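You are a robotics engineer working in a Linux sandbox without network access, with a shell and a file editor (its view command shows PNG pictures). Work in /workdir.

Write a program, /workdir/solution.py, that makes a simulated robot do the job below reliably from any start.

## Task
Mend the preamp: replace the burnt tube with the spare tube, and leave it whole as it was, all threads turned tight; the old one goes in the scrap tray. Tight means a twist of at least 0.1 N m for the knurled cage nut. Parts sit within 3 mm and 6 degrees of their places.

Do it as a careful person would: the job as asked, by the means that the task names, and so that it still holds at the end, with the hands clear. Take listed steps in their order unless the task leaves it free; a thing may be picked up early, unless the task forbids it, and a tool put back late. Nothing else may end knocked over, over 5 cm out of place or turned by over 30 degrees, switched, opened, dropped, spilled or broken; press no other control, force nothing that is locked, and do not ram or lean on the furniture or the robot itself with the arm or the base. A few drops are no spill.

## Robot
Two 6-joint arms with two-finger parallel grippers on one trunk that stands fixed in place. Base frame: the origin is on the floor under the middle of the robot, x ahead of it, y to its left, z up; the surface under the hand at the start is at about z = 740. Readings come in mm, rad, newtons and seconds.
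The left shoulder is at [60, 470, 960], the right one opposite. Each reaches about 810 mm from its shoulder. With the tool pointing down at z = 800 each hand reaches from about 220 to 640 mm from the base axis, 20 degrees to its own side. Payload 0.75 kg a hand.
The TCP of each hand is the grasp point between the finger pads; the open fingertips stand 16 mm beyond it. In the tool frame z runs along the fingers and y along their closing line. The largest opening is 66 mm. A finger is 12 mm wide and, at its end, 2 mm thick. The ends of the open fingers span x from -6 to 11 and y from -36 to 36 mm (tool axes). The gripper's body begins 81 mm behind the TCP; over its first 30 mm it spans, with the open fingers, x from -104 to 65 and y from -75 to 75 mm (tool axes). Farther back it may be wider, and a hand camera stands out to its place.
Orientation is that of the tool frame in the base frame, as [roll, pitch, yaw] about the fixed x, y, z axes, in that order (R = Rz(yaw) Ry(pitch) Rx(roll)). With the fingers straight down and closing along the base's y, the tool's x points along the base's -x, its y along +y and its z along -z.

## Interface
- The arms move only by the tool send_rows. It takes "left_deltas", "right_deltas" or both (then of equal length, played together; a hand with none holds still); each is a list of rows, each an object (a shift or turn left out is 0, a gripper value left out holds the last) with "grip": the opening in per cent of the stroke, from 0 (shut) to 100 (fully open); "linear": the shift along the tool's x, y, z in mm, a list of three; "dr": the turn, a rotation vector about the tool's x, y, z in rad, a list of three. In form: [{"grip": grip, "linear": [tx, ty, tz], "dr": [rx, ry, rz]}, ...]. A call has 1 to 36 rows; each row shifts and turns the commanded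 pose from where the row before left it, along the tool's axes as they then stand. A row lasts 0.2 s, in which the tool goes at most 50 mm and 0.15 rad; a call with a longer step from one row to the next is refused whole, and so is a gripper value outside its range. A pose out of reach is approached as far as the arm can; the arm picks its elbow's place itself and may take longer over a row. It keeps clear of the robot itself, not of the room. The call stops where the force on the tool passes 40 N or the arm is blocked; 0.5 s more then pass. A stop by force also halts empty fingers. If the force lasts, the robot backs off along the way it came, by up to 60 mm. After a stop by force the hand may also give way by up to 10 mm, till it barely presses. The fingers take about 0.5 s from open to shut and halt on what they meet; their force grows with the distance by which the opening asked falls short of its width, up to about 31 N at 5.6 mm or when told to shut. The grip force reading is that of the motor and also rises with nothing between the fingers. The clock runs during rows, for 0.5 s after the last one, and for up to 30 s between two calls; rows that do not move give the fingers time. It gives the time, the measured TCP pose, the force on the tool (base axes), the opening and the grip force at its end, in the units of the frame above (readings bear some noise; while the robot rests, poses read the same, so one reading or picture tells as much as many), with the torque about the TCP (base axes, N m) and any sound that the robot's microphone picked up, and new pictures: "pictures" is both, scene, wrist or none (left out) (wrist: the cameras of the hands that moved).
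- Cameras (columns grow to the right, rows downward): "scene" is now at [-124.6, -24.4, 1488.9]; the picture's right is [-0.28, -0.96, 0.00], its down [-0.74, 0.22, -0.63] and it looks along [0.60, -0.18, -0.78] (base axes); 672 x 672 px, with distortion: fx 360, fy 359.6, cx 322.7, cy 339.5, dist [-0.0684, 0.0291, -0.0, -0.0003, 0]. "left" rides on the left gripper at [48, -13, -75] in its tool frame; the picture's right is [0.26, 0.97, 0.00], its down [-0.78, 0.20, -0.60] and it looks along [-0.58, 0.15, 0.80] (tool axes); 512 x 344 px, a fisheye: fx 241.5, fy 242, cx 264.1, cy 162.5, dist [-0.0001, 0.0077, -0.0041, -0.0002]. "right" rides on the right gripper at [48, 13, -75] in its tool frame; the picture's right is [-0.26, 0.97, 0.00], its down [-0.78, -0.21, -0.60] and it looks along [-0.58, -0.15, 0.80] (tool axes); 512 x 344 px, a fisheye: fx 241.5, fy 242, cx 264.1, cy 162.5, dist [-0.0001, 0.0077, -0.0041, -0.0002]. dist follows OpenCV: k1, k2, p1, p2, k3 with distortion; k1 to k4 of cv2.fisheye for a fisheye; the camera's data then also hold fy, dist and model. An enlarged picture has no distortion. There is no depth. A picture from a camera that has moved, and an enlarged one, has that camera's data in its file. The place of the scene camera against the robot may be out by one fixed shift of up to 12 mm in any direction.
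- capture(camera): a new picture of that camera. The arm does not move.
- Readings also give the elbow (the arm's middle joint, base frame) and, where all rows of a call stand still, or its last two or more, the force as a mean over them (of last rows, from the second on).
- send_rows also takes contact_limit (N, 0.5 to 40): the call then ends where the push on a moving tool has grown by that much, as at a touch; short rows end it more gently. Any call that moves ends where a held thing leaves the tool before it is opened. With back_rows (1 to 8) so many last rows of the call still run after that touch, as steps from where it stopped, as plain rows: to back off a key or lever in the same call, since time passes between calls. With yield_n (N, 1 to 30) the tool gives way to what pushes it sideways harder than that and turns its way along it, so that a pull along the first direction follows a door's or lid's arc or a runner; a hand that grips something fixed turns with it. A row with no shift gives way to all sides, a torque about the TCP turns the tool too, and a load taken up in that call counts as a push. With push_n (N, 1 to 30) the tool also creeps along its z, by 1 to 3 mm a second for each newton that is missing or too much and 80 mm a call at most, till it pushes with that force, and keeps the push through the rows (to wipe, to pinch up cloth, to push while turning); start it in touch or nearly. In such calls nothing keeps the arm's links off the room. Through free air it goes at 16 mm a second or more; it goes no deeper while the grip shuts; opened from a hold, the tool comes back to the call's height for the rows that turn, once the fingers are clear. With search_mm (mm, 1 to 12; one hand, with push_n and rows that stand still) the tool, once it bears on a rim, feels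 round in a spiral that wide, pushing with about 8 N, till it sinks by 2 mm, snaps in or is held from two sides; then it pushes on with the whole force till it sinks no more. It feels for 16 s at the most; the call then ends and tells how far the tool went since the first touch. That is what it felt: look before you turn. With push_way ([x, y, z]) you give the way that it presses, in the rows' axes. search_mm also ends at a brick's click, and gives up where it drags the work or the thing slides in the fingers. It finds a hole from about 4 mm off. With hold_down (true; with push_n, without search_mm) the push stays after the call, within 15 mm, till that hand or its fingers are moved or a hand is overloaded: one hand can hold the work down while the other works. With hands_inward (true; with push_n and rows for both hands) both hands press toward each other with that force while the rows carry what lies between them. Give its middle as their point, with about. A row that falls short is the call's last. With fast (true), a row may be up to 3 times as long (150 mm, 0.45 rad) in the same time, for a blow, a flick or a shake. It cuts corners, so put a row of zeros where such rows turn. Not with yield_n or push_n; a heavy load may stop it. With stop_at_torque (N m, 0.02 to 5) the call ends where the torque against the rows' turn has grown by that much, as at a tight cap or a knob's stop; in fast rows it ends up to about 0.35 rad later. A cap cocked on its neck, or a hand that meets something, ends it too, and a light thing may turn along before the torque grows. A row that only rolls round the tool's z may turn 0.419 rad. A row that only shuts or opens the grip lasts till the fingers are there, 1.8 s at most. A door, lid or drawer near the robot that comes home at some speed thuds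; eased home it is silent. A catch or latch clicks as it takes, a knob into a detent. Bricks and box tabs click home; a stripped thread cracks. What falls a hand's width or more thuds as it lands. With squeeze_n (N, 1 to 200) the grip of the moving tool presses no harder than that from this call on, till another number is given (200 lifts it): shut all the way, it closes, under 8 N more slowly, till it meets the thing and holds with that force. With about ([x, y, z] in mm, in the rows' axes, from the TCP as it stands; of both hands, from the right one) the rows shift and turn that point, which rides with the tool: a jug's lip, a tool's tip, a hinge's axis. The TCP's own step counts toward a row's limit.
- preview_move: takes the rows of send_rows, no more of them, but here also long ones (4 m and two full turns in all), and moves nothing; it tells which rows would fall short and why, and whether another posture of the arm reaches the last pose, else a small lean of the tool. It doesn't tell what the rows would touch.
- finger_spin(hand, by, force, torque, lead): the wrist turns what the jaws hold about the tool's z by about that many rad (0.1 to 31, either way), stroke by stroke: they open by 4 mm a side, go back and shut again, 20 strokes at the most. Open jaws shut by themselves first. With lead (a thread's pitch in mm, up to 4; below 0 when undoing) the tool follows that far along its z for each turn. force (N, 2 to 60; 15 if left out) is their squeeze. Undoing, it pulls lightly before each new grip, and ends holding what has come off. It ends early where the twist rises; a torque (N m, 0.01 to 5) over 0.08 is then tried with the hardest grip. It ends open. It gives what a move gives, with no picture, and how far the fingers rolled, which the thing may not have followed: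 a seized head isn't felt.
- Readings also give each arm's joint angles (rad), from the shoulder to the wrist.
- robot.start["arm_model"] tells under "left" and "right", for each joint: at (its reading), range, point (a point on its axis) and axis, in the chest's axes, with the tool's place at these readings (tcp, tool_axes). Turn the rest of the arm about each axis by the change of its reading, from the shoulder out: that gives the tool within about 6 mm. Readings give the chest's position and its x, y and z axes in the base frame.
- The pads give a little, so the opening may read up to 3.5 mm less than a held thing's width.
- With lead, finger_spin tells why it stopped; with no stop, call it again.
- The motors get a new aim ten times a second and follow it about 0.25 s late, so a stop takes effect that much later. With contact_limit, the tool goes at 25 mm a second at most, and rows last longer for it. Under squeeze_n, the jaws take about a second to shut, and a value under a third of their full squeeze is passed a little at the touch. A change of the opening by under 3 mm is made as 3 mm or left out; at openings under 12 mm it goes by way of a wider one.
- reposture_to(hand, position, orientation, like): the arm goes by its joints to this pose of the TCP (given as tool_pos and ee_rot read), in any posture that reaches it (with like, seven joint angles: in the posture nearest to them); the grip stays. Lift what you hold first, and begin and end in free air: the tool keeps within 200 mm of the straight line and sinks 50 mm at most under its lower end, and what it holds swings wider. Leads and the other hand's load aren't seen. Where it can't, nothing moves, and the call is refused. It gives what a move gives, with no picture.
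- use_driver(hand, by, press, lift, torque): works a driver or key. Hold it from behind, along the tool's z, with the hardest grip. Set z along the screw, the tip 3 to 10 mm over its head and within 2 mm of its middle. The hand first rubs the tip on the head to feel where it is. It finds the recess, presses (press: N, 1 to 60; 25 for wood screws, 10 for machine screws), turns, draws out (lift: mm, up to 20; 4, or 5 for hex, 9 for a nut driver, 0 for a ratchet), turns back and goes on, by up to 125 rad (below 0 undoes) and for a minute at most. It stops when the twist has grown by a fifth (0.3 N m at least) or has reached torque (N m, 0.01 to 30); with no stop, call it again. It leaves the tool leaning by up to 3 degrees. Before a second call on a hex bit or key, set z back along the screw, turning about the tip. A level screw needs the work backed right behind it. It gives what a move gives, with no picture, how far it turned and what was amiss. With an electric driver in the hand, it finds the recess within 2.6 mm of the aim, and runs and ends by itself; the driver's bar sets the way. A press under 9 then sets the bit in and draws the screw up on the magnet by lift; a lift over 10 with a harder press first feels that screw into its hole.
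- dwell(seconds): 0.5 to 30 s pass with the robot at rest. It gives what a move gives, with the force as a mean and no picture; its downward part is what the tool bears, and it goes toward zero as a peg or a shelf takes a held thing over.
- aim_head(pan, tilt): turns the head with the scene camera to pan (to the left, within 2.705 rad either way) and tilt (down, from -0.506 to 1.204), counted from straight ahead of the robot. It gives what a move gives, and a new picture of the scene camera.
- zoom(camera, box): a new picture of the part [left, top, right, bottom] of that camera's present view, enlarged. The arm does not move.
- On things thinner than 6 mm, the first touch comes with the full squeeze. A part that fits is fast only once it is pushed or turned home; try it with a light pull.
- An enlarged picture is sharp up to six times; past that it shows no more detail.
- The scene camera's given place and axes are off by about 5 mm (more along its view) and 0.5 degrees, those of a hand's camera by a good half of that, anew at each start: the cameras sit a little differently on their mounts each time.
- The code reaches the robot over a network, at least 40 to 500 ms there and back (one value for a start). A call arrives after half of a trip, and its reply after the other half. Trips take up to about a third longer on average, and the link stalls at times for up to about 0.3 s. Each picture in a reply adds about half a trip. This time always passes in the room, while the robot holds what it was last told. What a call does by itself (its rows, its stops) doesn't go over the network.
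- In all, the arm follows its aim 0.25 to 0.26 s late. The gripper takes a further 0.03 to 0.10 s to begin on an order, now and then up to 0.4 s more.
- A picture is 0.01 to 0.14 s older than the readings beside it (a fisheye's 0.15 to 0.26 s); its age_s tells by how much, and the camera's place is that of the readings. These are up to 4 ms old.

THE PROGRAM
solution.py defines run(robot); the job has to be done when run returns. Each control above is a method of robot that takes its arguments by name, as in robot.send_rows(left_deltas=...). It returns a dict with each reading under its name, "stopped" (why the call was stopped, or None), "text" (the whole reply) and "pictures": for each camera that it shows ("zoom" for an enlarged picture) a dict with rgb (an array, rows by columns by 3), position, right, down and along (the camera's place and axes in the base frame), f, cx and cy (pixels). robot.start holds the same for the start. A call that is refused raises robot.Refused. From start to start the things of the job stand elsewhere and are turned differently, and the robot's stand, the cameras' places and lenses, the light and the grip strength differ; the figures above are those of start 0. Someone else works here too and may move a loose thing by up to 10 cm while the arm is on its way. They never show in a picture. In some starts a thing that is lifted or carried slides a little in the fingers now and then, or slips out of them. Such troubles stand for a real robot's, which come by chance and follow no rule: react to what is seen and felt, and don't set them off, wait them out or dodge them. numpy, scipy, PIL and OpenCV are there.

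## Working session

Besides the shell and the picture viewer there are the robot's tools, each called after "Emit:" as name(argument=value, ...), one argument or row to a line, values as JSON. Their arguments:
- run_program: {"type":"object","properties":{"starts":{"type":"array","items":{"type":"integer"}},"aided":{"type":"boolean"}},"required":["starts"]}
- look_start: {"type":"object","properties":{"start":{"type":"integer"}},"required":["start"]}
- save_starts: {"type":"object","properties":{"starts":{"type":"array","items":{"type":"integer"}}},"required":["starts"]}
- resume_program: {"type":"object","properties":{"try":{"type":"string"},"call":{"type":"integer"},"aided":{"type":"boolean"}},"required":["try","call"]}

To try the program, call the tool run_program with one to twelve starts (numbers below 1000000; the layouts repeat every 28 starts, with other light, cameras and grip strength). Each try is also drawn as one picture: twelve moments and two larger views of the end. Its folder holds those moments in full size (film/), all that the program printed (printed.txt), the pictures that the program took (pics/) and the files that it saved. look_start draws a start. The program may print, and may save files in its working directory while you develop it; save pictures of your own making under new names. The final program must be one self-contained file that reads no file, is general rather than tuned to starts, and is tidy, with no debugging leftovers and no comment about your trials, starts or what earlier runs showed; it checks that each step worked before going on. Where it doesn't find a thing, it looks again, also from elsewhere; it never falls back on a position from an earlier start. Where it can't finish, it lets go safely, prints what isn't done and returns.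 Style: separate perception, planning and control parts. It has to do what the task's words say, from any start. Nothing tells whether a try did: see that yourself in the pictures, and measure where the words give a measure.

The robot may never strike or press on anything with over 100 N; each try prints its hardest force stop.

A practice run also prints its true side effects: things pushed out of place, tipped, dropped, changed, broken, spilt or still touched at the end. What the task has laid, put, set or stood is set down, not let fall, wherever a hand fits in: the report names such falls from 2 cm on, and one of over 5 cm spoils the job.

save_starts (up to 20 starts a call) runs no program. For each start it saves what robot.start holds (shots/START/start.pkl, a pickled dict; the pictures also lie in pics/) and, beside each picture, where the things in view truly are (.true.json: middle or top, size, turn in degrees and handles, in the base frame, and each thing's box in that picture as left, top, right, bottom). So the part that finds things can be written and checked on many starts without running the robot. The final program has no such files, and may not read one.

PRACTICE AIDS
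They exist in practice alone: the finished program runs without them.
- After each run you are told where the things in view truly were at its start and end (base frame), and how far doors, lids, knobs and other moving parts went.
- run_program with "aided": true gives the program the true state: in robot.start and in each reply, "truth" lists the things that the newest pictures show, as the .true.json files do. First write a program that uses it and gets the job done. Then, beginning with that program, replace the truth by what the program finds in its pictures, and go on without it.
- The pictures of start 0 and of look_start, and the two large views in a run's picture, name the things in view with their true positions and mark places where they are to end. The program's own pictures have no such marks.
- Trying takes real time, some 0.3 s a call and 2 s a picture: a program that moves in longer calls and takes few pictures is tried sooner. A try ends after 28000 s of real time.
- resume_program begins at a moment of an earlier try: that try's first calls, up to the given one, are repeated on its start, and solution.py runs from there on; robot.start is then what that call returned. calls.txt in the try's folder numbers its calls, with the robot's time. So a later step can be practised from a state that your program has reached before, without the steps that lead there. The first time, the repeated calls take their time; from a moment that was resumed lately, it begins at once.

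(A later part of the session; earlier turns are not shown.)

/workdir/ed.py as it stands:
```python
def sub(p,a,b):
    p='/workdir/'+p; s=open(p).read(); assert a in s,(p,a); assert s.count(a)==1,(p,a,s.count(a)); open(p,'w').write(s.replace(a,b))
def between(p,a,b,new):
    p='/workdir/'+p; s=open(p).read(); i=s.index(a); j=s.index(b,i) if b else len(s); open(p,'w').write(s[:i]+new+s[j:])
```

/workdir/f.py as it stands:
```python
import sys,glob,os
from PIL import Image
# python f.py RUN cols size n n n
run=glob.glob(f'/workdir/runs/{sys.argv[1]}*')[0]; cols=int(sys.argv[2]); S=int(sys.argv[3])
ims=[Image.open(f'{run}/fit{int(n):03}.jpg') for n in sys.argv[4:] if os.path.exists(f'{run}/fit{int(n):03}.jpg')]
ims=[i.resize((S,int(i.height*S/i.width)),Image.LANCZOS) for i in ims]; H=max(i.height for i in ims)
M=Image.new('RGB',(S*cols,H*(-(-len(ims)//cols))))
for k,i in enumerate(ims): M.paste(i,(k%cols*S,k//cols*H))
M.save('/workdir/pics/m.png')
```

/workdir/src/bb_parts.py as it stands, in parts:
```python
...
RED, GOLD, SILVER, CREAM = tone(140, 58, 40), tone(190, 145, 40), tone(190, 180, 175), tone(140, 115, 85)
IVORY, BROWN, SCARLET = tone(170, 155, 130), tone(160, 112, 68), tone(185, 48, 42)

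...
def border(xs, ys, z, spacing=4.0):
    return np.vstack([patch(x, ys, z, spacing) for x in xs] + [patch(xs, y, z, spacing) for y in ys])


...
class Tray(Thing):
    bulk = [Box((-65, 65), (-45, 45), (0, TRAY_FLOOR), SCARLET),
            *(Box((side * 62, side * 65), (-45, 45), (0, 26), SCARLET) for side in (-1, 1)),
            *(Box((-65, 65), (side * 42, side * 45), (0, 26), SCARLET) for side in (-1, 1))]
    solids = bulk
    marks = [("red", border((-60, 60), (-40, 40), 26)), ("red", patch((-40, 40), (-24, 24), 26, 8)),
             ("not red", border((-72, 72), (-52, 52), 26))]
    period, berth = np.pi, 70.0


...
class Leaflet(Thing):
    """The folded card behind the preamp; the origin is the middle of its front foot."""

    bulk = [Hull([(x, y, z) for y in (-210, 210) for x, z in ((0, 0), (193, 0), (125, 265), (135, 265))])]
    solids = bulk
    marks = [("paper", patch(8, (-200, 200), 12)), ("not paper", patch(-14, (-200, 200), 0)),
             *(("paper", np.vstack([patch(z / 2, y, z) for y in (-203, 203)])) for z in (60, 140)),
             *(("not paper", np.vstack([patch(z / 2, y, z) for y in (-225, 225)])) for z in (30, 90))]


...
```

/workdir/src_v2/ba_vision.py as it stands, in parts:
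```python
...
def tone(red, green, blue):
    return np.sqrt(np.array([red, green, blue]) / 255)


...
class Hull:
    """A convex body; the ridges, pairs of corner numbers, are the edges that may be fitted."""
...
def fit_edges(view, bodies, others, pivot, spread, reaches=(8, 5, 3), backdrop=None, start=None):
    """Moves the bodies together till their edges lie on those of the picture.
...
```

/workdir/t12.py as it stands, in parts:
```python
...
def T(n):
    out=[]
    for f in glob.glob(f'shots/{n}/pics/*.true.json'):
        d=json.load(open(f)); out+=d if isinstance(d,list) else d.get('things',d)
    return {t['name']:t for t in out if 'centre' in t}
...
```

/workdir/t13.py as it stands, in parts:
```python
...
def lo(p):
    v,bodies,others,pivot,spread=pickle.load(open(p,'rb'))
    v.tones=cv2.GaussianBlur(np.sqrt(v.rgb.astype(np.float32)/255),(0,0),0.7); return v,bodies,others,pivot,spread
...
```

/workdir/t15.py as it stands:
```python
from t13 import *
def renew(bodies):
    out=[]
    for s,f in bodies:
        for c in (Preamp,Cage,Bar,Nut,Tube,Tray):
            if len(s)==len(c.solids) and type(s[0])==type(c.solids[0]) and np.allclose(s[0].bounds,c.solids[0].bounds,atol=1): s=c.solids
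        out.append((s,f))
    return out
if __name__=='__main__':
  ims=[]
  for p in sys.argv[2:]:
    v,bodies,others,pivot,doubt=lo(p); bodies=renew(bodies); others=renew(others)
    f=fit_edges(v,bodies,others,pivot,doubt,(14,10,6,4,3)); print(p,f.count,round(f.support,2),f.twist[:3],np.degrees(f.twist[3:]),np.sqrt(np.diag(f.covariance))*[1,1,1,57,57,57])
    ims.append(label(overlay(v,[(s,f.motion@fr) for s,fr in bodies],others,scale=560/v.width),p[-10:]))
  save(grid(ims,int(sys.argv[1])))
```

View /workdir/pics/m.png

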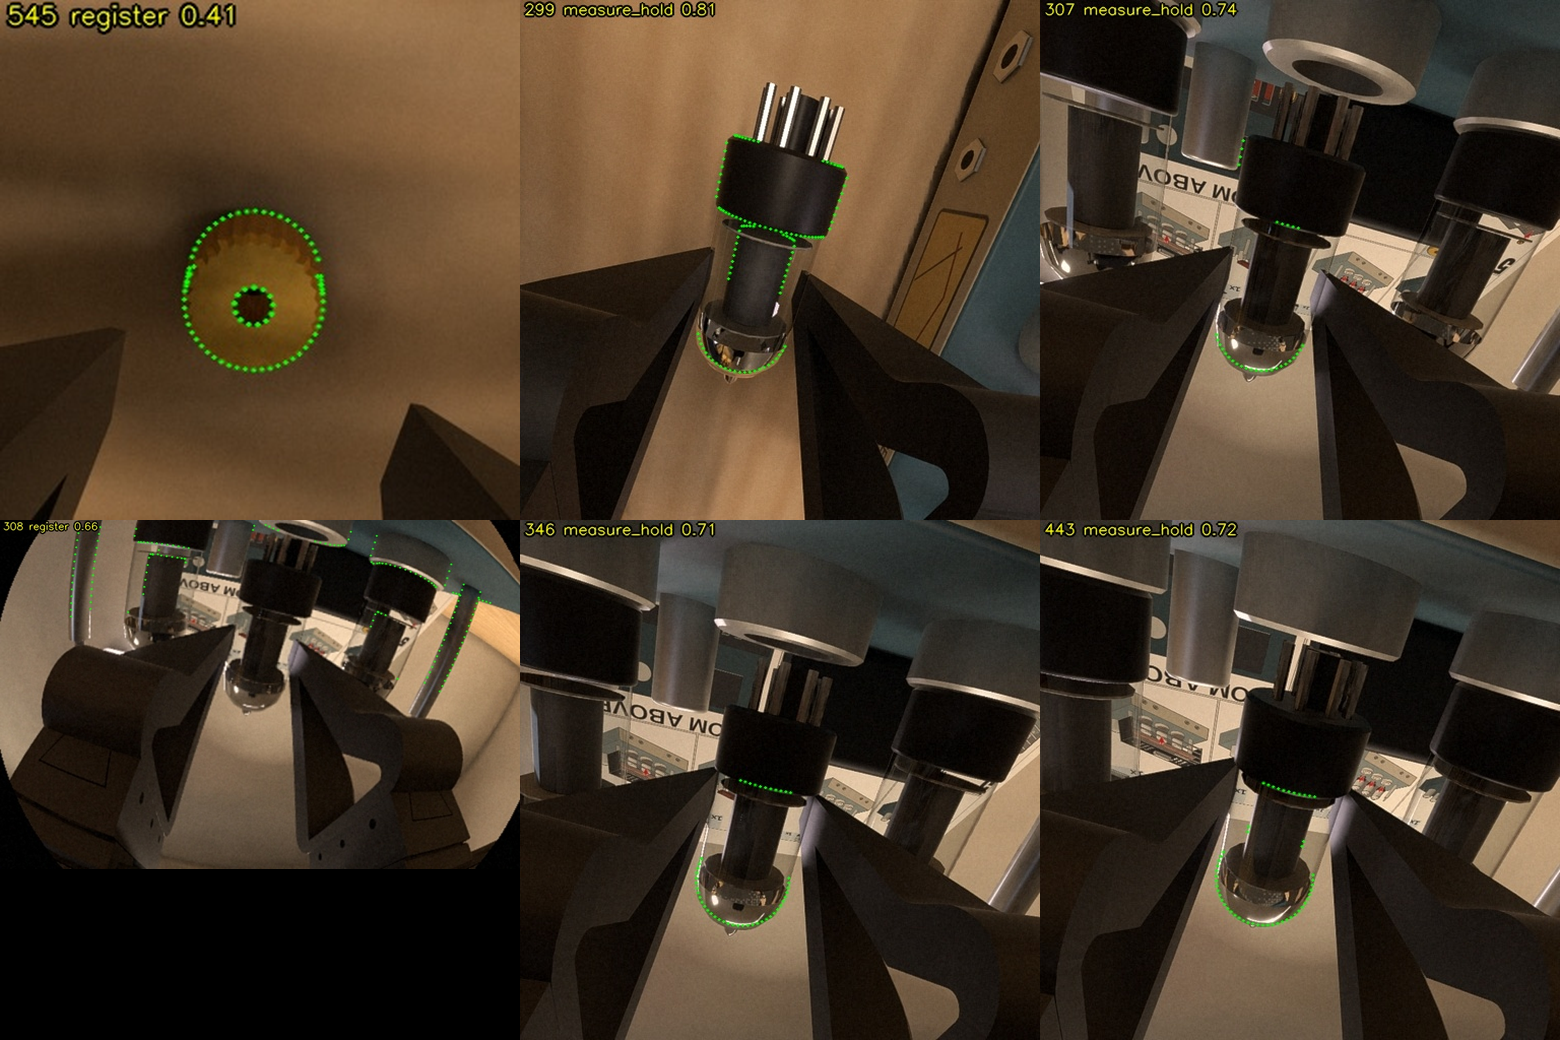

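```bash
cd /workdir; sed -n '/#318 /,/#407 /p' runs/031_start4/printed.txt | grep -E "measure_hold True|settle|glide|press|register" | cut -c1-170 | sed -n '1,24p;38,62p'; python f.py 031_start4 3 520 320 321 375 376 391 392; grep -n "search scrap" runs/031_start3/printed.txt -B4 | head -40 | cut -c1-150
```

```text
8-   fit#11 search n=280 s=0.43 [ 8.3 -5.3  0. ] [ 0.  -0.   1.7]
9-   fit#12 search n=286 s=0.22 [ 5.  -1.8  0. ] [0.  0.  1.9]
10-   fit#13 search n=286 s=0.22 [1.9 1.2 0. ] [ 0. -0.  2.]
11-   fit#14 search n=280 s=0.28 [ 3.4 -4.9  0. ] [ 0.  -0.  -4.3]
12:  #14 t11 search scrap tray False 
--
32-   fit#45 search n=280 s=0.29 [ 5.  -1.8 -0. ] [-0.   0.   1.5]
33-   fit#46 search n=286 s=0.18 [ 3.8 -1.1  0. ] [-0.   0.   0.7]
34-   fit#47 search n=283 s=0.21 [ 3.1  1.3 -0. ] [0.  0.  1.8]
35-   fit#48 search n=280 s=0.36 [-2.8  7.5 -0. ] [0.  0.  1.8]
36:  #48 t58 search scrap tray False 
--
38-   fit#52 search n=280 s=0.36 [ 7.1 -6.   0. ] [0.  0.  0.9]
39-   fit#53 search n=286 s=0.24 [ 4.8 -2.   0. ] [ 0.  -0.   2.2]
40-   fit#54 search n=286 s=0.23 [1.8 1.2 0. ] [-0.  -0.   2.1]
41-   fit#55 search n=280 s=0.29 [ 3.5 -4.8 -0. ] [-0.  -0.  -4.4]
42:  #55 t68 search scrap tray False 
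43-  #57 t74 go left [210. 188. 972.] miss [-3.9 -1.9 -1.4] [ 0.3  0.1 -0.3] q [ 1.02 -0.06  1.94  0.03  1.29 -0.64]
44:  #59 t76 search scrap tray False 
45-  #61 t82 go left [ 250.  550. 1080.] miss [ 1.  -0.   1.3] [ 0.  -0.4  0.3] q [-0.37 -0.44  1.95  0.02  1.69 -0.47]
46-  #62 t86 go right [214. -79. 972.] miss [-2.8  2.9 -1.9] [-0.4 -0.3  0.4] q [ 1.17  0.23  1.56  0.01  1.34 -0.41]
47-   fit#65 search n=280 s=0.49 [ 7.5 -1.1 -0. ] [0.  0.  1.5]
48:  #65 t87 search scrap tray True [scrap tray: est-true [5.3 1.6 0. ] tilt 0.0/0 yaw 127.5/-52.0 true [424.0, -205.0, 753.0]]
```

```bash
cd /workdir; awk '/===== fit clamp/,/===== fasten left/' runs/031_start4/printed.txt | grep -E "measure_hold True|settle|glide|press" | cut -c1-170 | sed -n '6,22p;32,50p'; python f.py 031_start3 3 420 11 65 278 45 52 12
```

```text
  #312 t544 measure_hold True open 23.0 [clamp bar: est-true [-0.1  0.1 -0.2] tilt 1.0/1 yaw -0.1/-90.0 true [410.0, 57.0, 909.0]]
  #314 t546 glide True miss [-0.  -0.1 -0.3] [-0.1  0.1  0.2] F [ 4.8 -2.8  5.9]
  #316 t547 measure_hold True open 23.0 [clamp bar: est-true [ 0.2  0.6 -0.3] tilt 0.4/1 yaw -0.3/-90.0 true [407.0, 60.0, 893.0]]
  #324 t556 settle [-0.6 -0.   2.1] [ 0.3  0.1 -0.3]
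  #325 t558 glide True miss [ -4.4   4.6 -18.6] [ 2.   1.5 -0.1] F [ 1.7  1.1 21.5]
  #326 t560 press [-0. -0. -2.] -> -0.1 open 23.0 F [ 7.4 -5.8 21.1]
  #327 t561 press [-0. -0. -4.] -> 0.1 open 23.0 F [ 4.4 -2.5 21.1]
  #330 t563 measure_hold True open 23.0 [clamp bar: est-true [-0.1  0.9  0.7] tilt 1.8/2 yaw -0.7/-91.0 true [413.0, 54.0, 887.0]]
  #331 t563 press_home False [ 6.1 -5.4 19.9] [-0.4 -1.8 -0.6]
  #332 t565 glide True miss [ 0.8 -0.2  7. ] [-0.5 -0.2 -0.2] F [ 13.  -12.7  -1. ]
  #334 t566 measure_hold True open 23.0 [clamp bar: est-true [-0.6  0.8  0.1] tilt 0.2/3 yaw 0.1/-90.0 true [407.0, 60.0, 886.0]]
  #342 t575 settle [ 1.2 -0.7  1.3] [-0.  -0.2  0.4]
  #343 t578 glide True miss [ 0.  1. -1.] [-0.1 -0.1  0.4] F [ 2.  -0.4  7.8]
  #344 t579 press [-0. -0. -2.] -> 0.5 open 23.0 F [ 9.5 -8.9 13.7]
  #345 t580 press [-0. -0. -4.] -> 0.0 open 23.0 F [-1.5  2.3 13.2]
  #348 t582 measure_hold True open 23.0 [clamp bar: est-true [-0.3  0.2  0.5] tilt 0.5/2 yaw 0.0/-90.0 true [408.0, 59.0, 868.0]]
  #349 t582 press_home True [ 0.6 -0.7  0.6] [-0.4 -0.2  0.1]
  #374 t620 measure_hold True open 13.7 [cage: est-true [-0.4 -0.2  0.9] tilt 0.2/0 yaw 0.0/-90.0 true [410.0, 59.0, 857.0]]
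  #379 t625 settle [ 0.3 -0.1  0.1] [-0.1 -0.2 -0. ]
  #380 t627 glide True miss [ 0.9  0.3 -5.7] [ 0.4 -0.1 -0.2] F [ 2.3 -0.8 11.7]
  #381 t628 press [-0. -0. -4.] -> 0.1 open 13.7 F [ 9.5 -7.4 18. ]
  #382 t630 press [-0. -0. -6.] -> 0.0 open 13.7 F [-0.5 -0.7 16.7]
  #385 t632 measure_hold True open 13.7 [cage: est-true [-0.3  0.9  0.4] tilt 3.0/3 yaw 0.5/-89.0 true [407.0, 61.0, 847.0]]
  #386 t632 press_home False [-0.8  4.5  6.3] [2.9 0.3 0.3]
  #387 t634 glide True miss [ 0.4 -0.   4.2] [-0.4 -0.1 -0.2] F [ 15.7 -14.7  -4. ]
  #389 t635 measure_hold True open 13.7 [cage: est-true [-0.3  1.1  0.4] tilt 0.4/1 yaw 0.1/-90.0 true [407.0, 59.0, 853.0]]
  #396 t642 settle [0.2 0.2 0.7] [ 0.1 -0.2 -0.1]
  #397 t644 glide True miss [ 0.4 -0.1 -0.6] [0.1 0.1 0.1] F [0.3 3.  4.3]
  #398 t646 press [-0. -0. -4.] -> 0.5 open 13.7 F [ 8.4 -6.8 13.9]
  #399 t647 press [-0. -0. -6.] -> 0.1 open 13.7 F [ 8.8 -7.9 17. ]
  #402 t649 measure_hold True open 13.7 [cage: est-true [-0.2  0.4  0.7] tilt 0.2/1 yaw -0.1/-90.0 true [407.0, 60.0, 841.0]]
  #403 t649 press_home True [-0.5  0.1  0. ] [-0.2 -0.1 -0.1]
  #405 t653 glide True miss [ 0.6 -1.5  4.5] [-0.7 -0.4  0.1] F [-3.   1.2 -9.5]
```

View /workdir/pics/m.png

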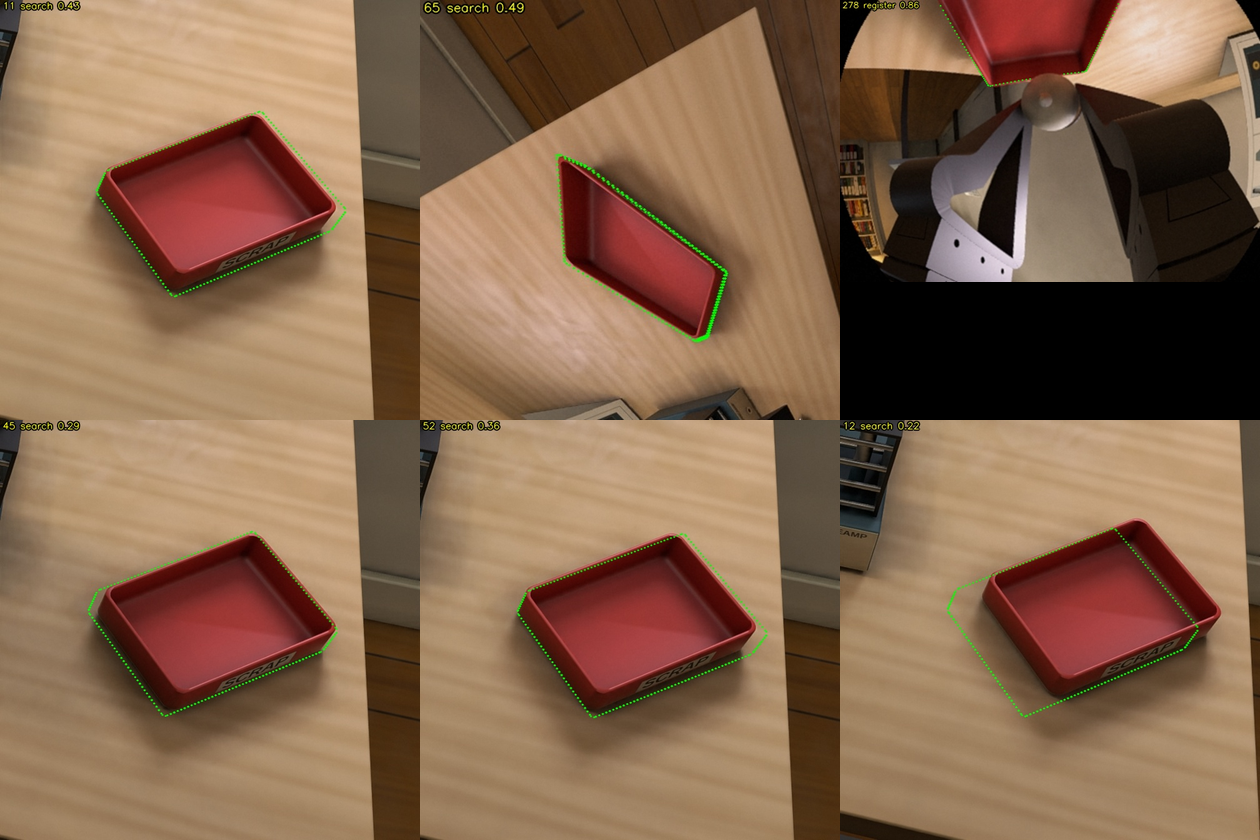

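```bash
cd /workdir; cat t13.py | head -12; cat > t16.py <<'E'
from t13 import *
from t12 import T
print({(k,tuple(t['size'])) for n in range(14) for k,t in T(n).items()})
def tray(a,b,h,fil=0):
    return [Box((-a,a),(-b,b),(0,h),SCARLET,fil)]
ps=['runs/031_start3/fit011.pkl','runs/031_start3/fit065.pkl','runs/031_start3/fit278.pkl','runs/031_start4/fit011.pkl']
D=[lo(p) for p in ps]
for a,b,h in [(65,45,26),(64,44,26),(63,43,26),(62.5,42.5,26),(62,42,26),(63,43,25),(63,43,24),(62,42,24),(64,44,24),(63,42,26),(62,43,26)]:
  for fil in (0,1.5):
    out=[]
    for v,bodies,others,pivot,doubt in D:
        f=fit_edges(v,[(tray(a,b,h,fil),bodies[0][1])],others,pivot,doubt,(24,14,10,6,4,3)); out.append(f.support)
    print(a,b,h,fil,np.array(out),np.mean(out).round(2))
E
python t16.py
```

```text
from dev import *
def lo(p):
    v,bodies,others,pivot,spread=pickle.load(open(p,'rb'))
    v.tones=cv2.GaussianBlur(np.sqrt(v.rgb.astype(np.float32)/255),(0,0),0.7); return v,bodies,others,pivot,spread
if __name__=='__main__':
  for p in sys.argv[1:]:
    v,bodies,others,pivot,doubt=lo(p)
    blur=v.focal[0]*np.sqrt(np.trace(doubt[:3,:3]))/norm(pivot-v.eye)
    print(p,'blur',blur,np.sqrt(np.diag(doubt))*[1,1,1,57,57,57])
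    for name,start,re in (('none',None,(8,5,3)),('none10',None,(10,8,5,3)),('none14',None,(14,10,8,5,3)),('search',search_edges(v,bodies,others,pivot,max(8,3*blur)),(10,8,5,3)),('search',search_edges(v,bodies,others,pivot,max(14,3*blur)),(6,4,3))):
        f=fit_edges(v,bodies,others,pivot,doubt,re,start=start); print('  ',name,f.count,round(f.support,2),f.twist[:3],np.degrees(f.twist[3:]), 'chi',round(float(np.sqrt(f.twist@np.linalg.solve(doubt,f.twist))),1))
{('tube cage', (212.0, 56.0, 101.0)), ('burnt tube', (29.0, 29.0, 77.0)), ('tube preamp', (220.0, 156.0, 143.0)), ('scrap tray', (130.0, 90.0, 26.0)), ('preamp leaflet', (420.0, 193.0, 265.0)), ('tube stand', (60.0, 60.0, 18.0)), ('clamp bar', (196.0, 24.0, 9.0)), ('left tube', (29.0, 29.0, 77.0)), ('knurled cage nut', (20.0, 19.0, 12.0)), ('spare tube', (29.0, 29.0, 77.0)), ('right tube', (29.0, 29.0, 77.0))}
65 45 26 0 [0.42 0.64 0.87 0.58] 0.63
65 45 26 1.5 [0.52 0.58 0.89 0.7 ] 0.67
64 44 26 0 [0.65 0.69 0.71 0.7 ] 0.69
64 44 26 1.5 [0.67 0.75 0.94 0.73] 0.77
63 43 26 0 [0.69 0.78 0.94 0.62] 0.76
63 43 26 1.5 [0.68 0.6  0.94 0.69] 0.73
62.5 42.5 26 0 [0.68 0.62 0.95 0.68] 0.73
62.5 42.5 26 1.5 [0.52 0.64 0.94 0.5 ] 0.65
62 42 26 0 [0.66 0.57 0.94 0.51] 0.67
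62 42 26 1.5 [0.5  0.62 0.94 0.49] 0.64
63 43 25 0 [0.69 0.58 0.94 0.63] 0.71
63 43 25 1.5 [0.52 0.64 0.94 0.56] 0.66
63 43 24 0 [0.7  0.59 0.94 0.69] 0.73
63 43 24 1.5 [0.53 0.63 0.94 0.57] 0.67
62 42 24 0 [0.55 0.6  0.94 0.54] 0.66
62 42 24 1.5 [0.52 0.53 0.94 0.5 ] 0.62
64 44 24 0 [0.48 0.75 0.94 0.66] 0.71
64 44 24 1.5 [0.69 0.64 0.94 0.63] 0.73
63 42 26 0 [0.62 0.77 0.94 0.64] 0.74
63 42 26 1.5 [0.67 0.63 0.94 0.68] 0.73
62 43 26 0 [0.69 0.53 0.94 0.54] 0.67
62 43 26 1.5 [0.53 0.53 0.94 0.51] 0.63
```

```bash
cd /workdir; python - <<'E'
from t13 import *
def tray(a,b,h,d):
    c=[(sx*(a-dd),sy*(b-dd),z) for z,dd in ((0,d),(h,0)) for sx,sy in ((1,1),(-1,1),(-1,-1),(1,-1))]
    return [Hull(c,SCARLET,[(i+k,(i+1)%4+k) for i in range(4) for k in (0,4)])]
ps=['runs/031_start3/fit011.pkl','runs/031_start3/fit065.pkl','runs/031_start3/fit278.pkl','runs/031_start4/fit011.pkl']
D=[lo(p) for p in ps]
for a,b,h,d in [(63,43,26,0),(63.5,43.5,26,1.5),(64,44,26,2),(64,44,26,3),(64.5,44.5,26,3),(65,45,26,3),(65,45,26,5),(64,44,26,4),(64,44,25,2)]:
    out=[]
    for v,bodies,others,pivot,doubt in D:
        f=fit_edges(v,[(tray(a,b,h,d),bodies[0][1])],others,pivot,doubt,(24,14,10,6,4,3)); out.append(f.support)
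    print(a,b,h,d,np.array(out),np.mean(out).round(2))
E
```

```text
63 43 26 0 [0.53 0.76 0.94 0.64] 0.72
63.5 43.5 26 1.5 [0.72 0.65 0.94 0.65] 0.74
64 44 26 2 [0.58 0.78 0.71 0.64] 0.68
64 44 26 3 [0.73 0.66 0.71 0.7 ] 0.7
64.5 44.5 26 3 [0.63 0.77 0.87 0.64] 0.73
65 45 26 3 [0.67 0.8  0.87 0.79] 0.78
65 45 26 5 [0.72 0.63 0.87 0.71] 0.73
64 44 26 4 [0.69 0.69 0.71 0.5 ] 0.65
64 44 25 2 [0.72 0.57 0.94 0.66] 0.72
```

```bash
cd /workdir; python - <<'E'
from ed import *
sub('src/bb_parts.py','''    solids = bulk
    marks = [("red", border((-60, 60)''','''    solids = [Hull([(x * (65 - taper), y * (45 - taper), z) for z, taper in ((0, 3), (26, 0))
                    for x, y in ((1, 1), (-1, 1), (-1, -1), (1, -1))], SCARLET,
                   [(first + side, first + (side + 1) % 4) for first in (0, 4) for side in range(4)])]
    marks = [("red", border((-60, 60)''')
sub('src/bb_parts.py',"(125, 265), (135, 265))])]","(125, 265), (135, 265))], PAPER)]")
sub('src/bb_parts.py',"IVORY, BROWN, SCARLET = tone(170, 155, 130), tone(160, 112, 68), tone(185, 48, 42)","IVORY, BROWN, SCARLET, PAPER = tone(170, 155, 130), tone(160, 112, 68), tone(185, 48, 42), tone(200, 185, 165)")
sub('t15.py',"(Preamp,Cage,Bar,Nut,Tube,Tray)","(Preamp,Cage,Bar,Nut,Tube,Leaflet)")
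E
grep -h "measure_hold True.*spare" runs/031_start4/printed.txt | cut -c1-160; python t15.py 4 runs/024_start2/fit21[159].pkl runs/031_start3/fit{307,322}.pkl $(grep "fit#.*measure_hold" runs/031_start4/printed.txt | awk '{n=substr($1,5)+0; if(n>262&&n<292) printf "runs/031_start4/fit%03d.pkl ",n}')
```

```text
  #255 t450 measure_hold True open 25.0 [spare tube: est-true [-1.8  0.3  0.3] tilt 93.9/92 yaw -1.7/84.0 true [543.0, 280.0, 798.0]]
  #258 t456 measure_hold True open 25.0 [spare tube: est-true [-1.1  0.7 -0.5] tilt 92.1/90 yaw -119.8/-30.0 true [467.0, 288.0, 800.0]]
  #277 t486 measure_hold True open 24.6 [spare tube: est-true [-0.8 -1.6  1.3] tilt 89.1/93 yaw -119.8/-35.0 true [466.0, 289.0, 802.0]]
  #281 t499 measure_hold True open 24.6 [spare tube: est-true [-3.5 -1.6  0.6] tilt 3.3/3 yaw 179.9/155.0 true [410.0, 61.0, 875.0]]
  #285 t503 measure_hold True open 24.6 [spare tube: est-true [-1.2 -0.8  2.6] tilt 2.5/3 yaw -179.5/157.0 true [409.0, 63.0, 842.0]]
runs/024_start2/fit211.pkl 56 0.72 [0.42 2.18 0.93] [ 1.3 -0.2 -0.4] [0.14 0.43 0.18 0.38 0.96 0.38]
runs/024_start2/fit215.pkl 56 0.76 [-0.81 -0.27  0.83] [ 0.52 -0.98  0.15] [0.18 0.14 0.43 0.39 0.29 0.99]
runs/024_start2/fit219.pkl 54 0.82 [-1.52  0.24 -0.4 ] [ 0.   -2.66  0.05] [0.19 0.13 0.41 0.38 0.3  0.99]
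runs/031_start3/fit307.pkl 103 0.72 [0.43 0.13 0.12] [0.44 0.29 0.06] [0.39 0.12 0.14 0.31 0.58 1.13]
runs/031_start3/fit322.pkl 98 0.39 [-5.18 -0.43  0.87] [-1.21  0.32 -0.16] [0.51 0.13 0.24 0.33 0.8  1.13]
runs/031_start4/fit277.pkl 69 0.67 [0.94 1.18 1.96] [-2.92  1.89  0.44] [0.31 0.66 0.64 0.8  1.01 0.38]
runs/031_start4/fit281.pkl 81 0.61 [ 1.68 -0.04  0.75] [0.26 3.15 0.07] [0.75 0.22 0.78 0.36 0.84 1.08]
runs/031_start4/fit285.pkl 80 0.59 [ 1.09  0.05 -0.75] [0.51 2.1  0.1 ] [0.89 0.22 0.81 0.35 1.01 1.1 ]
```

View /workdir/pics/m.png

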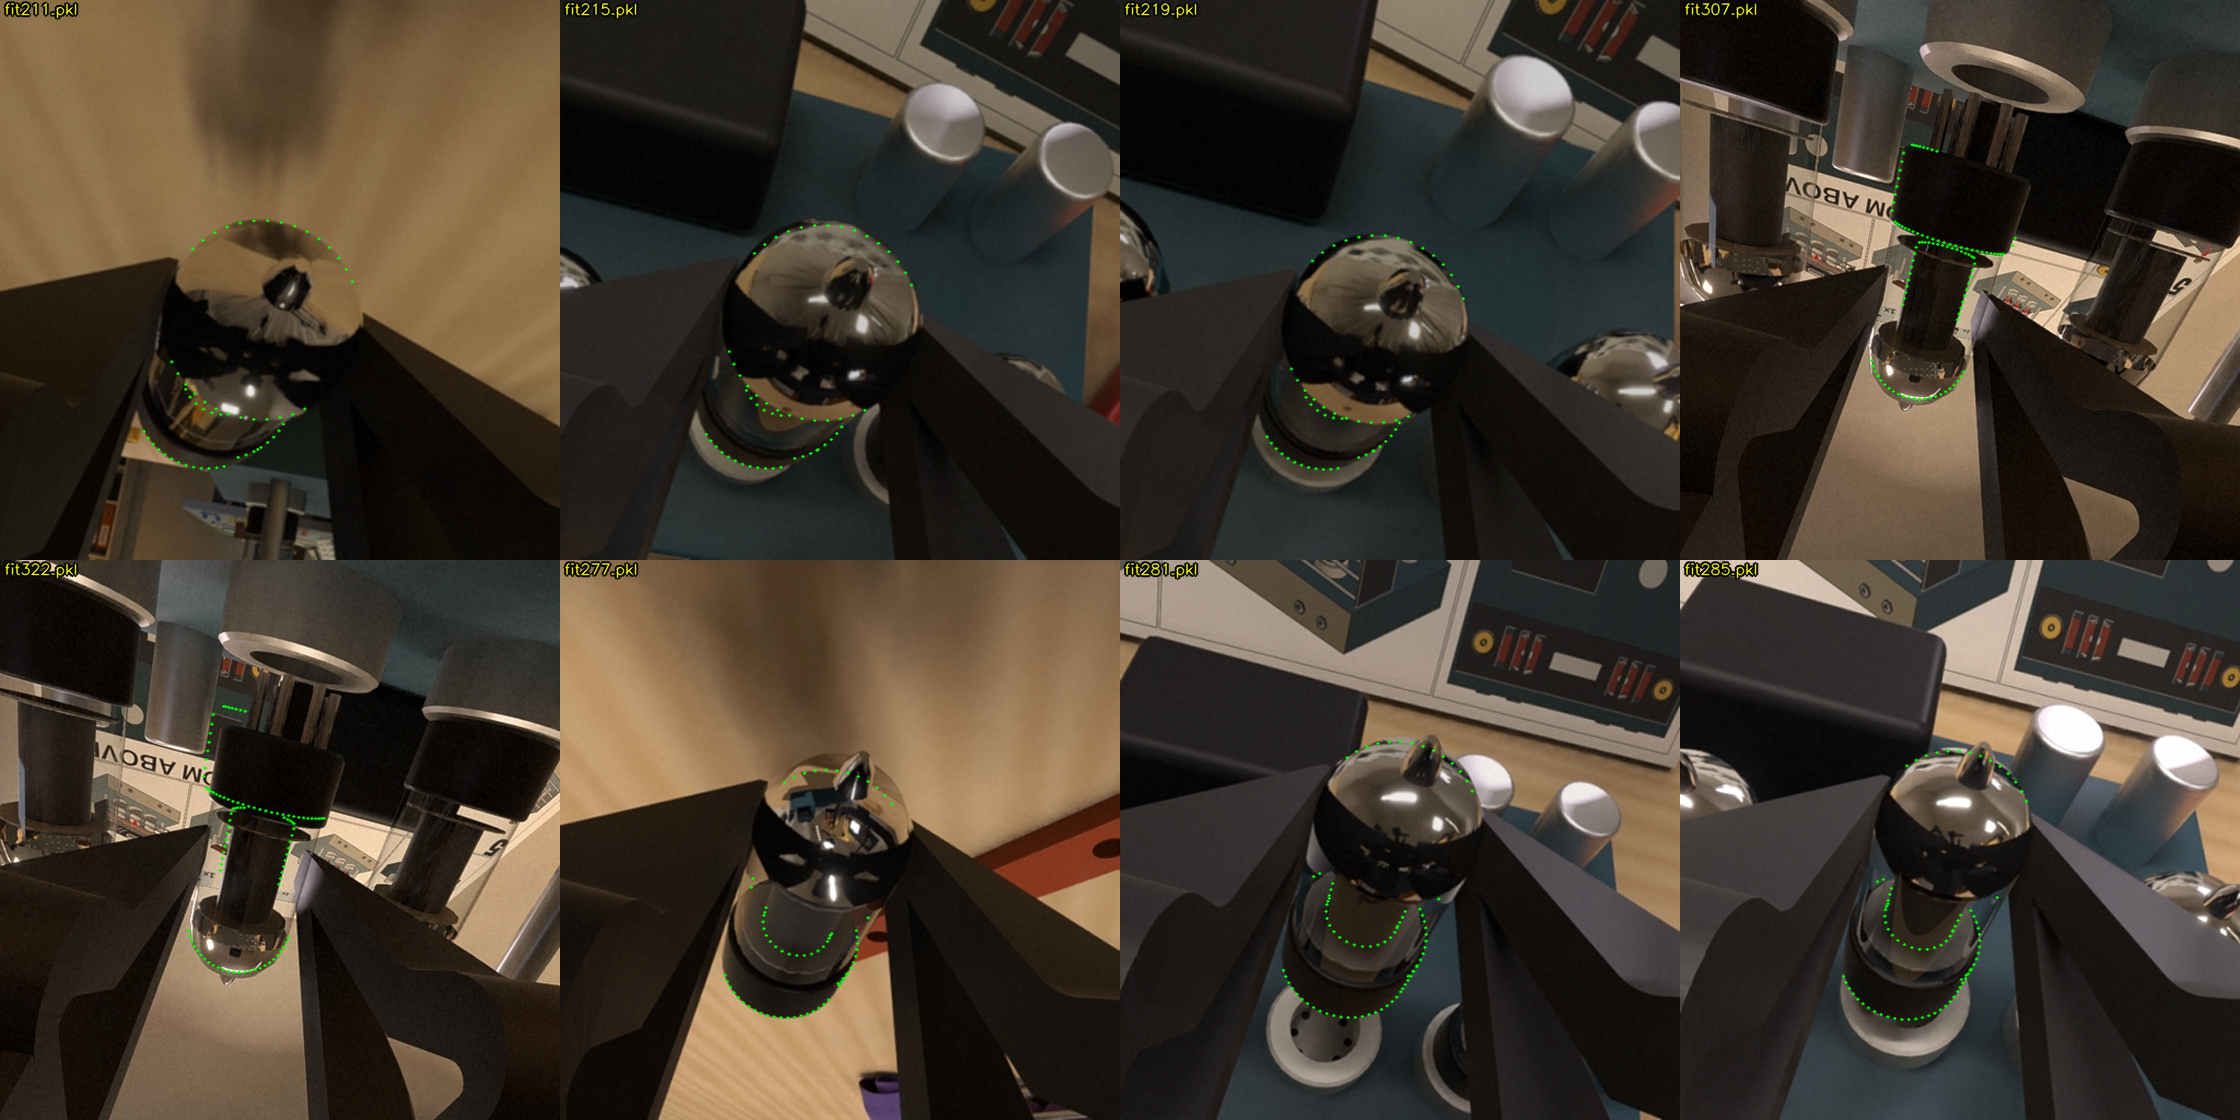

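```bash
cd /workdir && wc -l src/*.py && cat solution.py && cat devrun.py
```

```text
    99 src/a_geom.py
   377 src/ba_vision.py
   210 src/bb_parts.py
   129 src/bc_find.py
   161 src/c_kin.py
   267 src/cc_plan.py
   347 src/d_hand.py
   183 src/e_bench.py
   358 src/f_job.py
   122 src/g_job.py
  2253 total
import sys; sys.path.insert(0,'/workdir')
from devrun import go
def run(robot):
    go(robot)
import dev
from dev import *
import time, traceback
class Logged:
    def __init__(s,r):
        s._r=r; s.start=r.start; s.Refused=r.Refused; s.n=0; s.truth={}; s.t=r.start.get('time',0); s.note(r.start)
    def note(s,r):
        seen={}
        for t in r.get('truth',[]):
            if 'centre' in t: seen.setdefault(t['name'],[]).append(t)
        s.truth.update(seen); s.fresh=set(seen) if 'truth' in r else getattr(s,'fresh',set())
    def __getattr__(s,name):
        def f(**kw):
            t0=time.time(); r=getattr(s._r,name)(**kw); s.n+=1
            open('timing.txt','a').write(f"{s.n} {name} {time.time()-t0:.2f} {r.get('time',0)} {t0:.2f}\n")
            s.note(r)
            if 'time' in r: s.t=r['time']
            extra=[l for l in r['text'].split('\n') if not l.startswith(('left_','right_','chest','head','time','left joints','right joints')) and 'times;' not in l and 'stops so far' not in l and l!='taken' and l!=r['stopped']]
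            if extra or r['stopped']: print(f'   #{s.n} {name}:',r['stopped'],extra)
            return r
        return f
ROBOT=[None]
def fmt(tw): return f"{tw[:3].round(1)} {np.degrees(tw[3:]).round(1)}"
NAMES={'cage':'tube cage','preamp':'tube preamp','right nut':'knurled cage nut','left nut':'knurled cage nut','tube':'burnt tube','leaflet':'preamp leaflet'}
OFF=[np.zeros(3)]
def versus(thing):
    """estimate minus truth (less the world offset)"""
    r=ROBOT[0]; name=NAMES.get(thing.name,thing.name); ts=r.truth.get(name)
    if not ts or thing.place is None or name not in r.fresh: return ''
    m=thing.middle-OFF[0]; t=min(ts,key=lambda t:norm(m-t['centre']))
    tilt=np.degrees(np.arccos(np.clip(thing.frame[2,2],-1,1)))
    yaw=np.degrees(yaw_of(thing.spot if isinstance(thing,Tube) and tilt>60 else thing.frame))
    return f"[{thing.name}: est-true {(m-t['centre']).round(1)} tilt {tilt:.1f}/{t['tilt']} yaw {yaw:.1f}/{t['yaw']} true {t['centre']}]"
def instrument():
    fe=dev.fit_edges
    def fit(view,bodies,others,pivot,spread,*a,**k):
        f=fe(view,bodies,others,pivot,spread,*a,**k); n=ROBOT[0].n; who=sys._getframe(1).f_code.co_name
        print(f'   fit#{n} {who} n={f.count} s={f.support:.2f} {fmt(f.twist)}')
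        try:
            im=overlay(view,[(s,f.motion@fr) for s,fr in bodies],others,scale=1.5 if view.fisheye else 1)
            cv2.imwrite(f'fit{n:03}.jpg',label(im,f'{n} {who} {f.support:.2f}')[:,:,::-1])
            v=copy.copy(view); v.tones=None; pickle.dump((v,bodies,others,pivot,spread),open(f'fit{n:03}.pkl','wb'))
        except Exception as e: print('overlay',e)
        return f
    dev.fit_edges=fit
    def wrapm(cls,name,show):
        if not hasattr(cls,name): return
        g=getattr(cls,name)
        def h(*a,**k):
            r=g(*a,**k); t=show(r,*a,**k)
            if t is not None: print(f'  #{ROBOT[0].n} t{ROBOT[0].t:.0f} {name} {t}')
            return r
        setattr(cls,name,h)
    def pre(r,b):
        t=ROBOT[0].truth.get('burnt tube')
        if r and t and not OFF[0].any(): OFF[0]=np.r_[b.preamp.frame[:2,3]-t[0]['centre'][:2],0]
        return f"{r} {b.preamp.frame[:3,3] if r else ''} yaw {np.degrees(yaw_of(b.preamp.frame)) if r else 0:.2f} offset {OFF[0]} fix {fmt(twist_between(b.wide.frame,b.scene_fix@b.wide.frame))}"
    wrapm(Bench,'find_preamp',pre)
    wrapm(Bench,'find_leaflet',lambda r,b: versus(b.leaflet))
    wrapm(Bench,'search',lambda r,b,t,*a,**k: f'{t.name} {r} {versus(t)}')
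    wrapm(Bench,'locate',lambda r,b,h,t,*a,**k: f'{r} {versus(t)}')
    wrapm(Bench,'measure_hold',lambda r,b,h,*a,**k: f'{r} open {h.opening} {versus(h.held)}')
    wrapm(Bench,'measure_seat',lambda r,b,h,p: f'{None if r is None else fmt(r)} {versus(p)}')
    wrapm(Arm,'settle',lambda r,*a,**k: fmt(r))
    wrapm(Arm,'press',lambda r,h,f,*a,**k: f'{f} -> {r:.1f} open {h.opening} F {h.force}')
    wrapm(Arm,'roll',lambda r,h,a,*b,**k: f'{a:.2f} -> {h.wrist:.2f} open {h.opening} T {h.torque@h.frame[:3,2]:.2f} pos {h.position}')
    wrapm(Arm,'glide',lambda r,h,*g,**k: f'{r} miss {fmt(h.miss(h.within_reach(g[-1])))} F {h.force}')
    wrapm(Worker,'go',lambda r,w,h,g,*a,**k: f'{h.side} {g[:3,3].round()} miss {fmt(h.miss(h.within_reach(g)))} q {h.joints}')
    def sp(c,th):
        if c is None: return 'NONE'
        def d(f):
            t=f@c.grasp; q=c.hand.model.postures(t[None])[0]
            return f"{t[:3,3].round()} lean {np.degrees(np.arccos(-t[2,2])):.0f} az {np.degrees(np.arctan2(-t[1,2],-t[0,2])):.0f} cam{'up' if t[2,0]>0 else 'dn'} e{q[2]:.1f} r{q[3]:.1f}"
        return f"{th.name} {c.hand.side[0]} {c.cost:.1f}: {d(th.frame@c.turn)} -> {d(c.goal)}"
    wrapm(dev,'plan_carry',lambda r,h,th,*a,**k: sp(r,th))
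    wrapm(Arm,'wind',lambda r,h,a: f'{h.wrist:.2f} T {r:.3f} open {h.opening} sq {h.squeeze} pos {h.position}')
    wrapm(Worker,'press_home',lambda r,w,h,p: f'{r} {fmt(twist_between(w.bench.preamp.frame@p,h.held.frame))}')
    wrapm(Worker,'clasp',lambda r,w,h,t: f'open {h.opening} sq {h.squeeze} {versus(t)}')
    wrapm(dev,'mottle',lambda r,*a: f'{r:.2f}')
    def stepwrap(name):
        g=getattr(Job,name)
        def h(w,*a):
            print('=====',name,*[x.name for x in a]); checkpoint(w,f'{ROBOT[0].n:03}')
            return g(w,*a)
        setattr(Job,name,h)
    for name in ('orient','remove','scrap','fit','fasten','recover','leave'): stepwrap(name)
def checkpoint(w,tag):
    link=w.link; r=link.robot; rep=link.reply; link.robot=None; link.reply=None
    pickle.dump((r.n,w,OFF[0]),open(f'ck_{tag}.pkl','wb')); link.robot=r; link.reply=rep
    print('CHECKPOINT',tag,'call',r.n,'t',r.t)
def begin(robot,path=None):
    robot=ROBOT[0]=Logged(robot); instrument()
    if path is None: return robot,getattr(dev,'Job',Worker)(robot)
    robot.n,w,OFF[0]=pickle.load(open('/workdir/runs/'+path,'rb')); w.link.robot=robot; w.link.reply=robot.start; w.link.moving=True
    w.__class__=getattr(dev,'Job',Worker)
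    return robot,w
def go(robot,ck=None):
    robot,w=begin(robot,ck)
    if ck and getattr(w,'link').reply is not None: pass
    w.work(); w.leave()
    print('LEFT',[s[0] for s in w.steps_left()],'t',robot.t)
def tshow(*names):
    for n in names:
        for t in ROBOT[0].truth.get(n,[]): print('   truth',n,t['centre'],t['yaw'],t['tilt'],t['foot_top_z'],'' if n in ROBOT[0].fresh else 'OLD')
```

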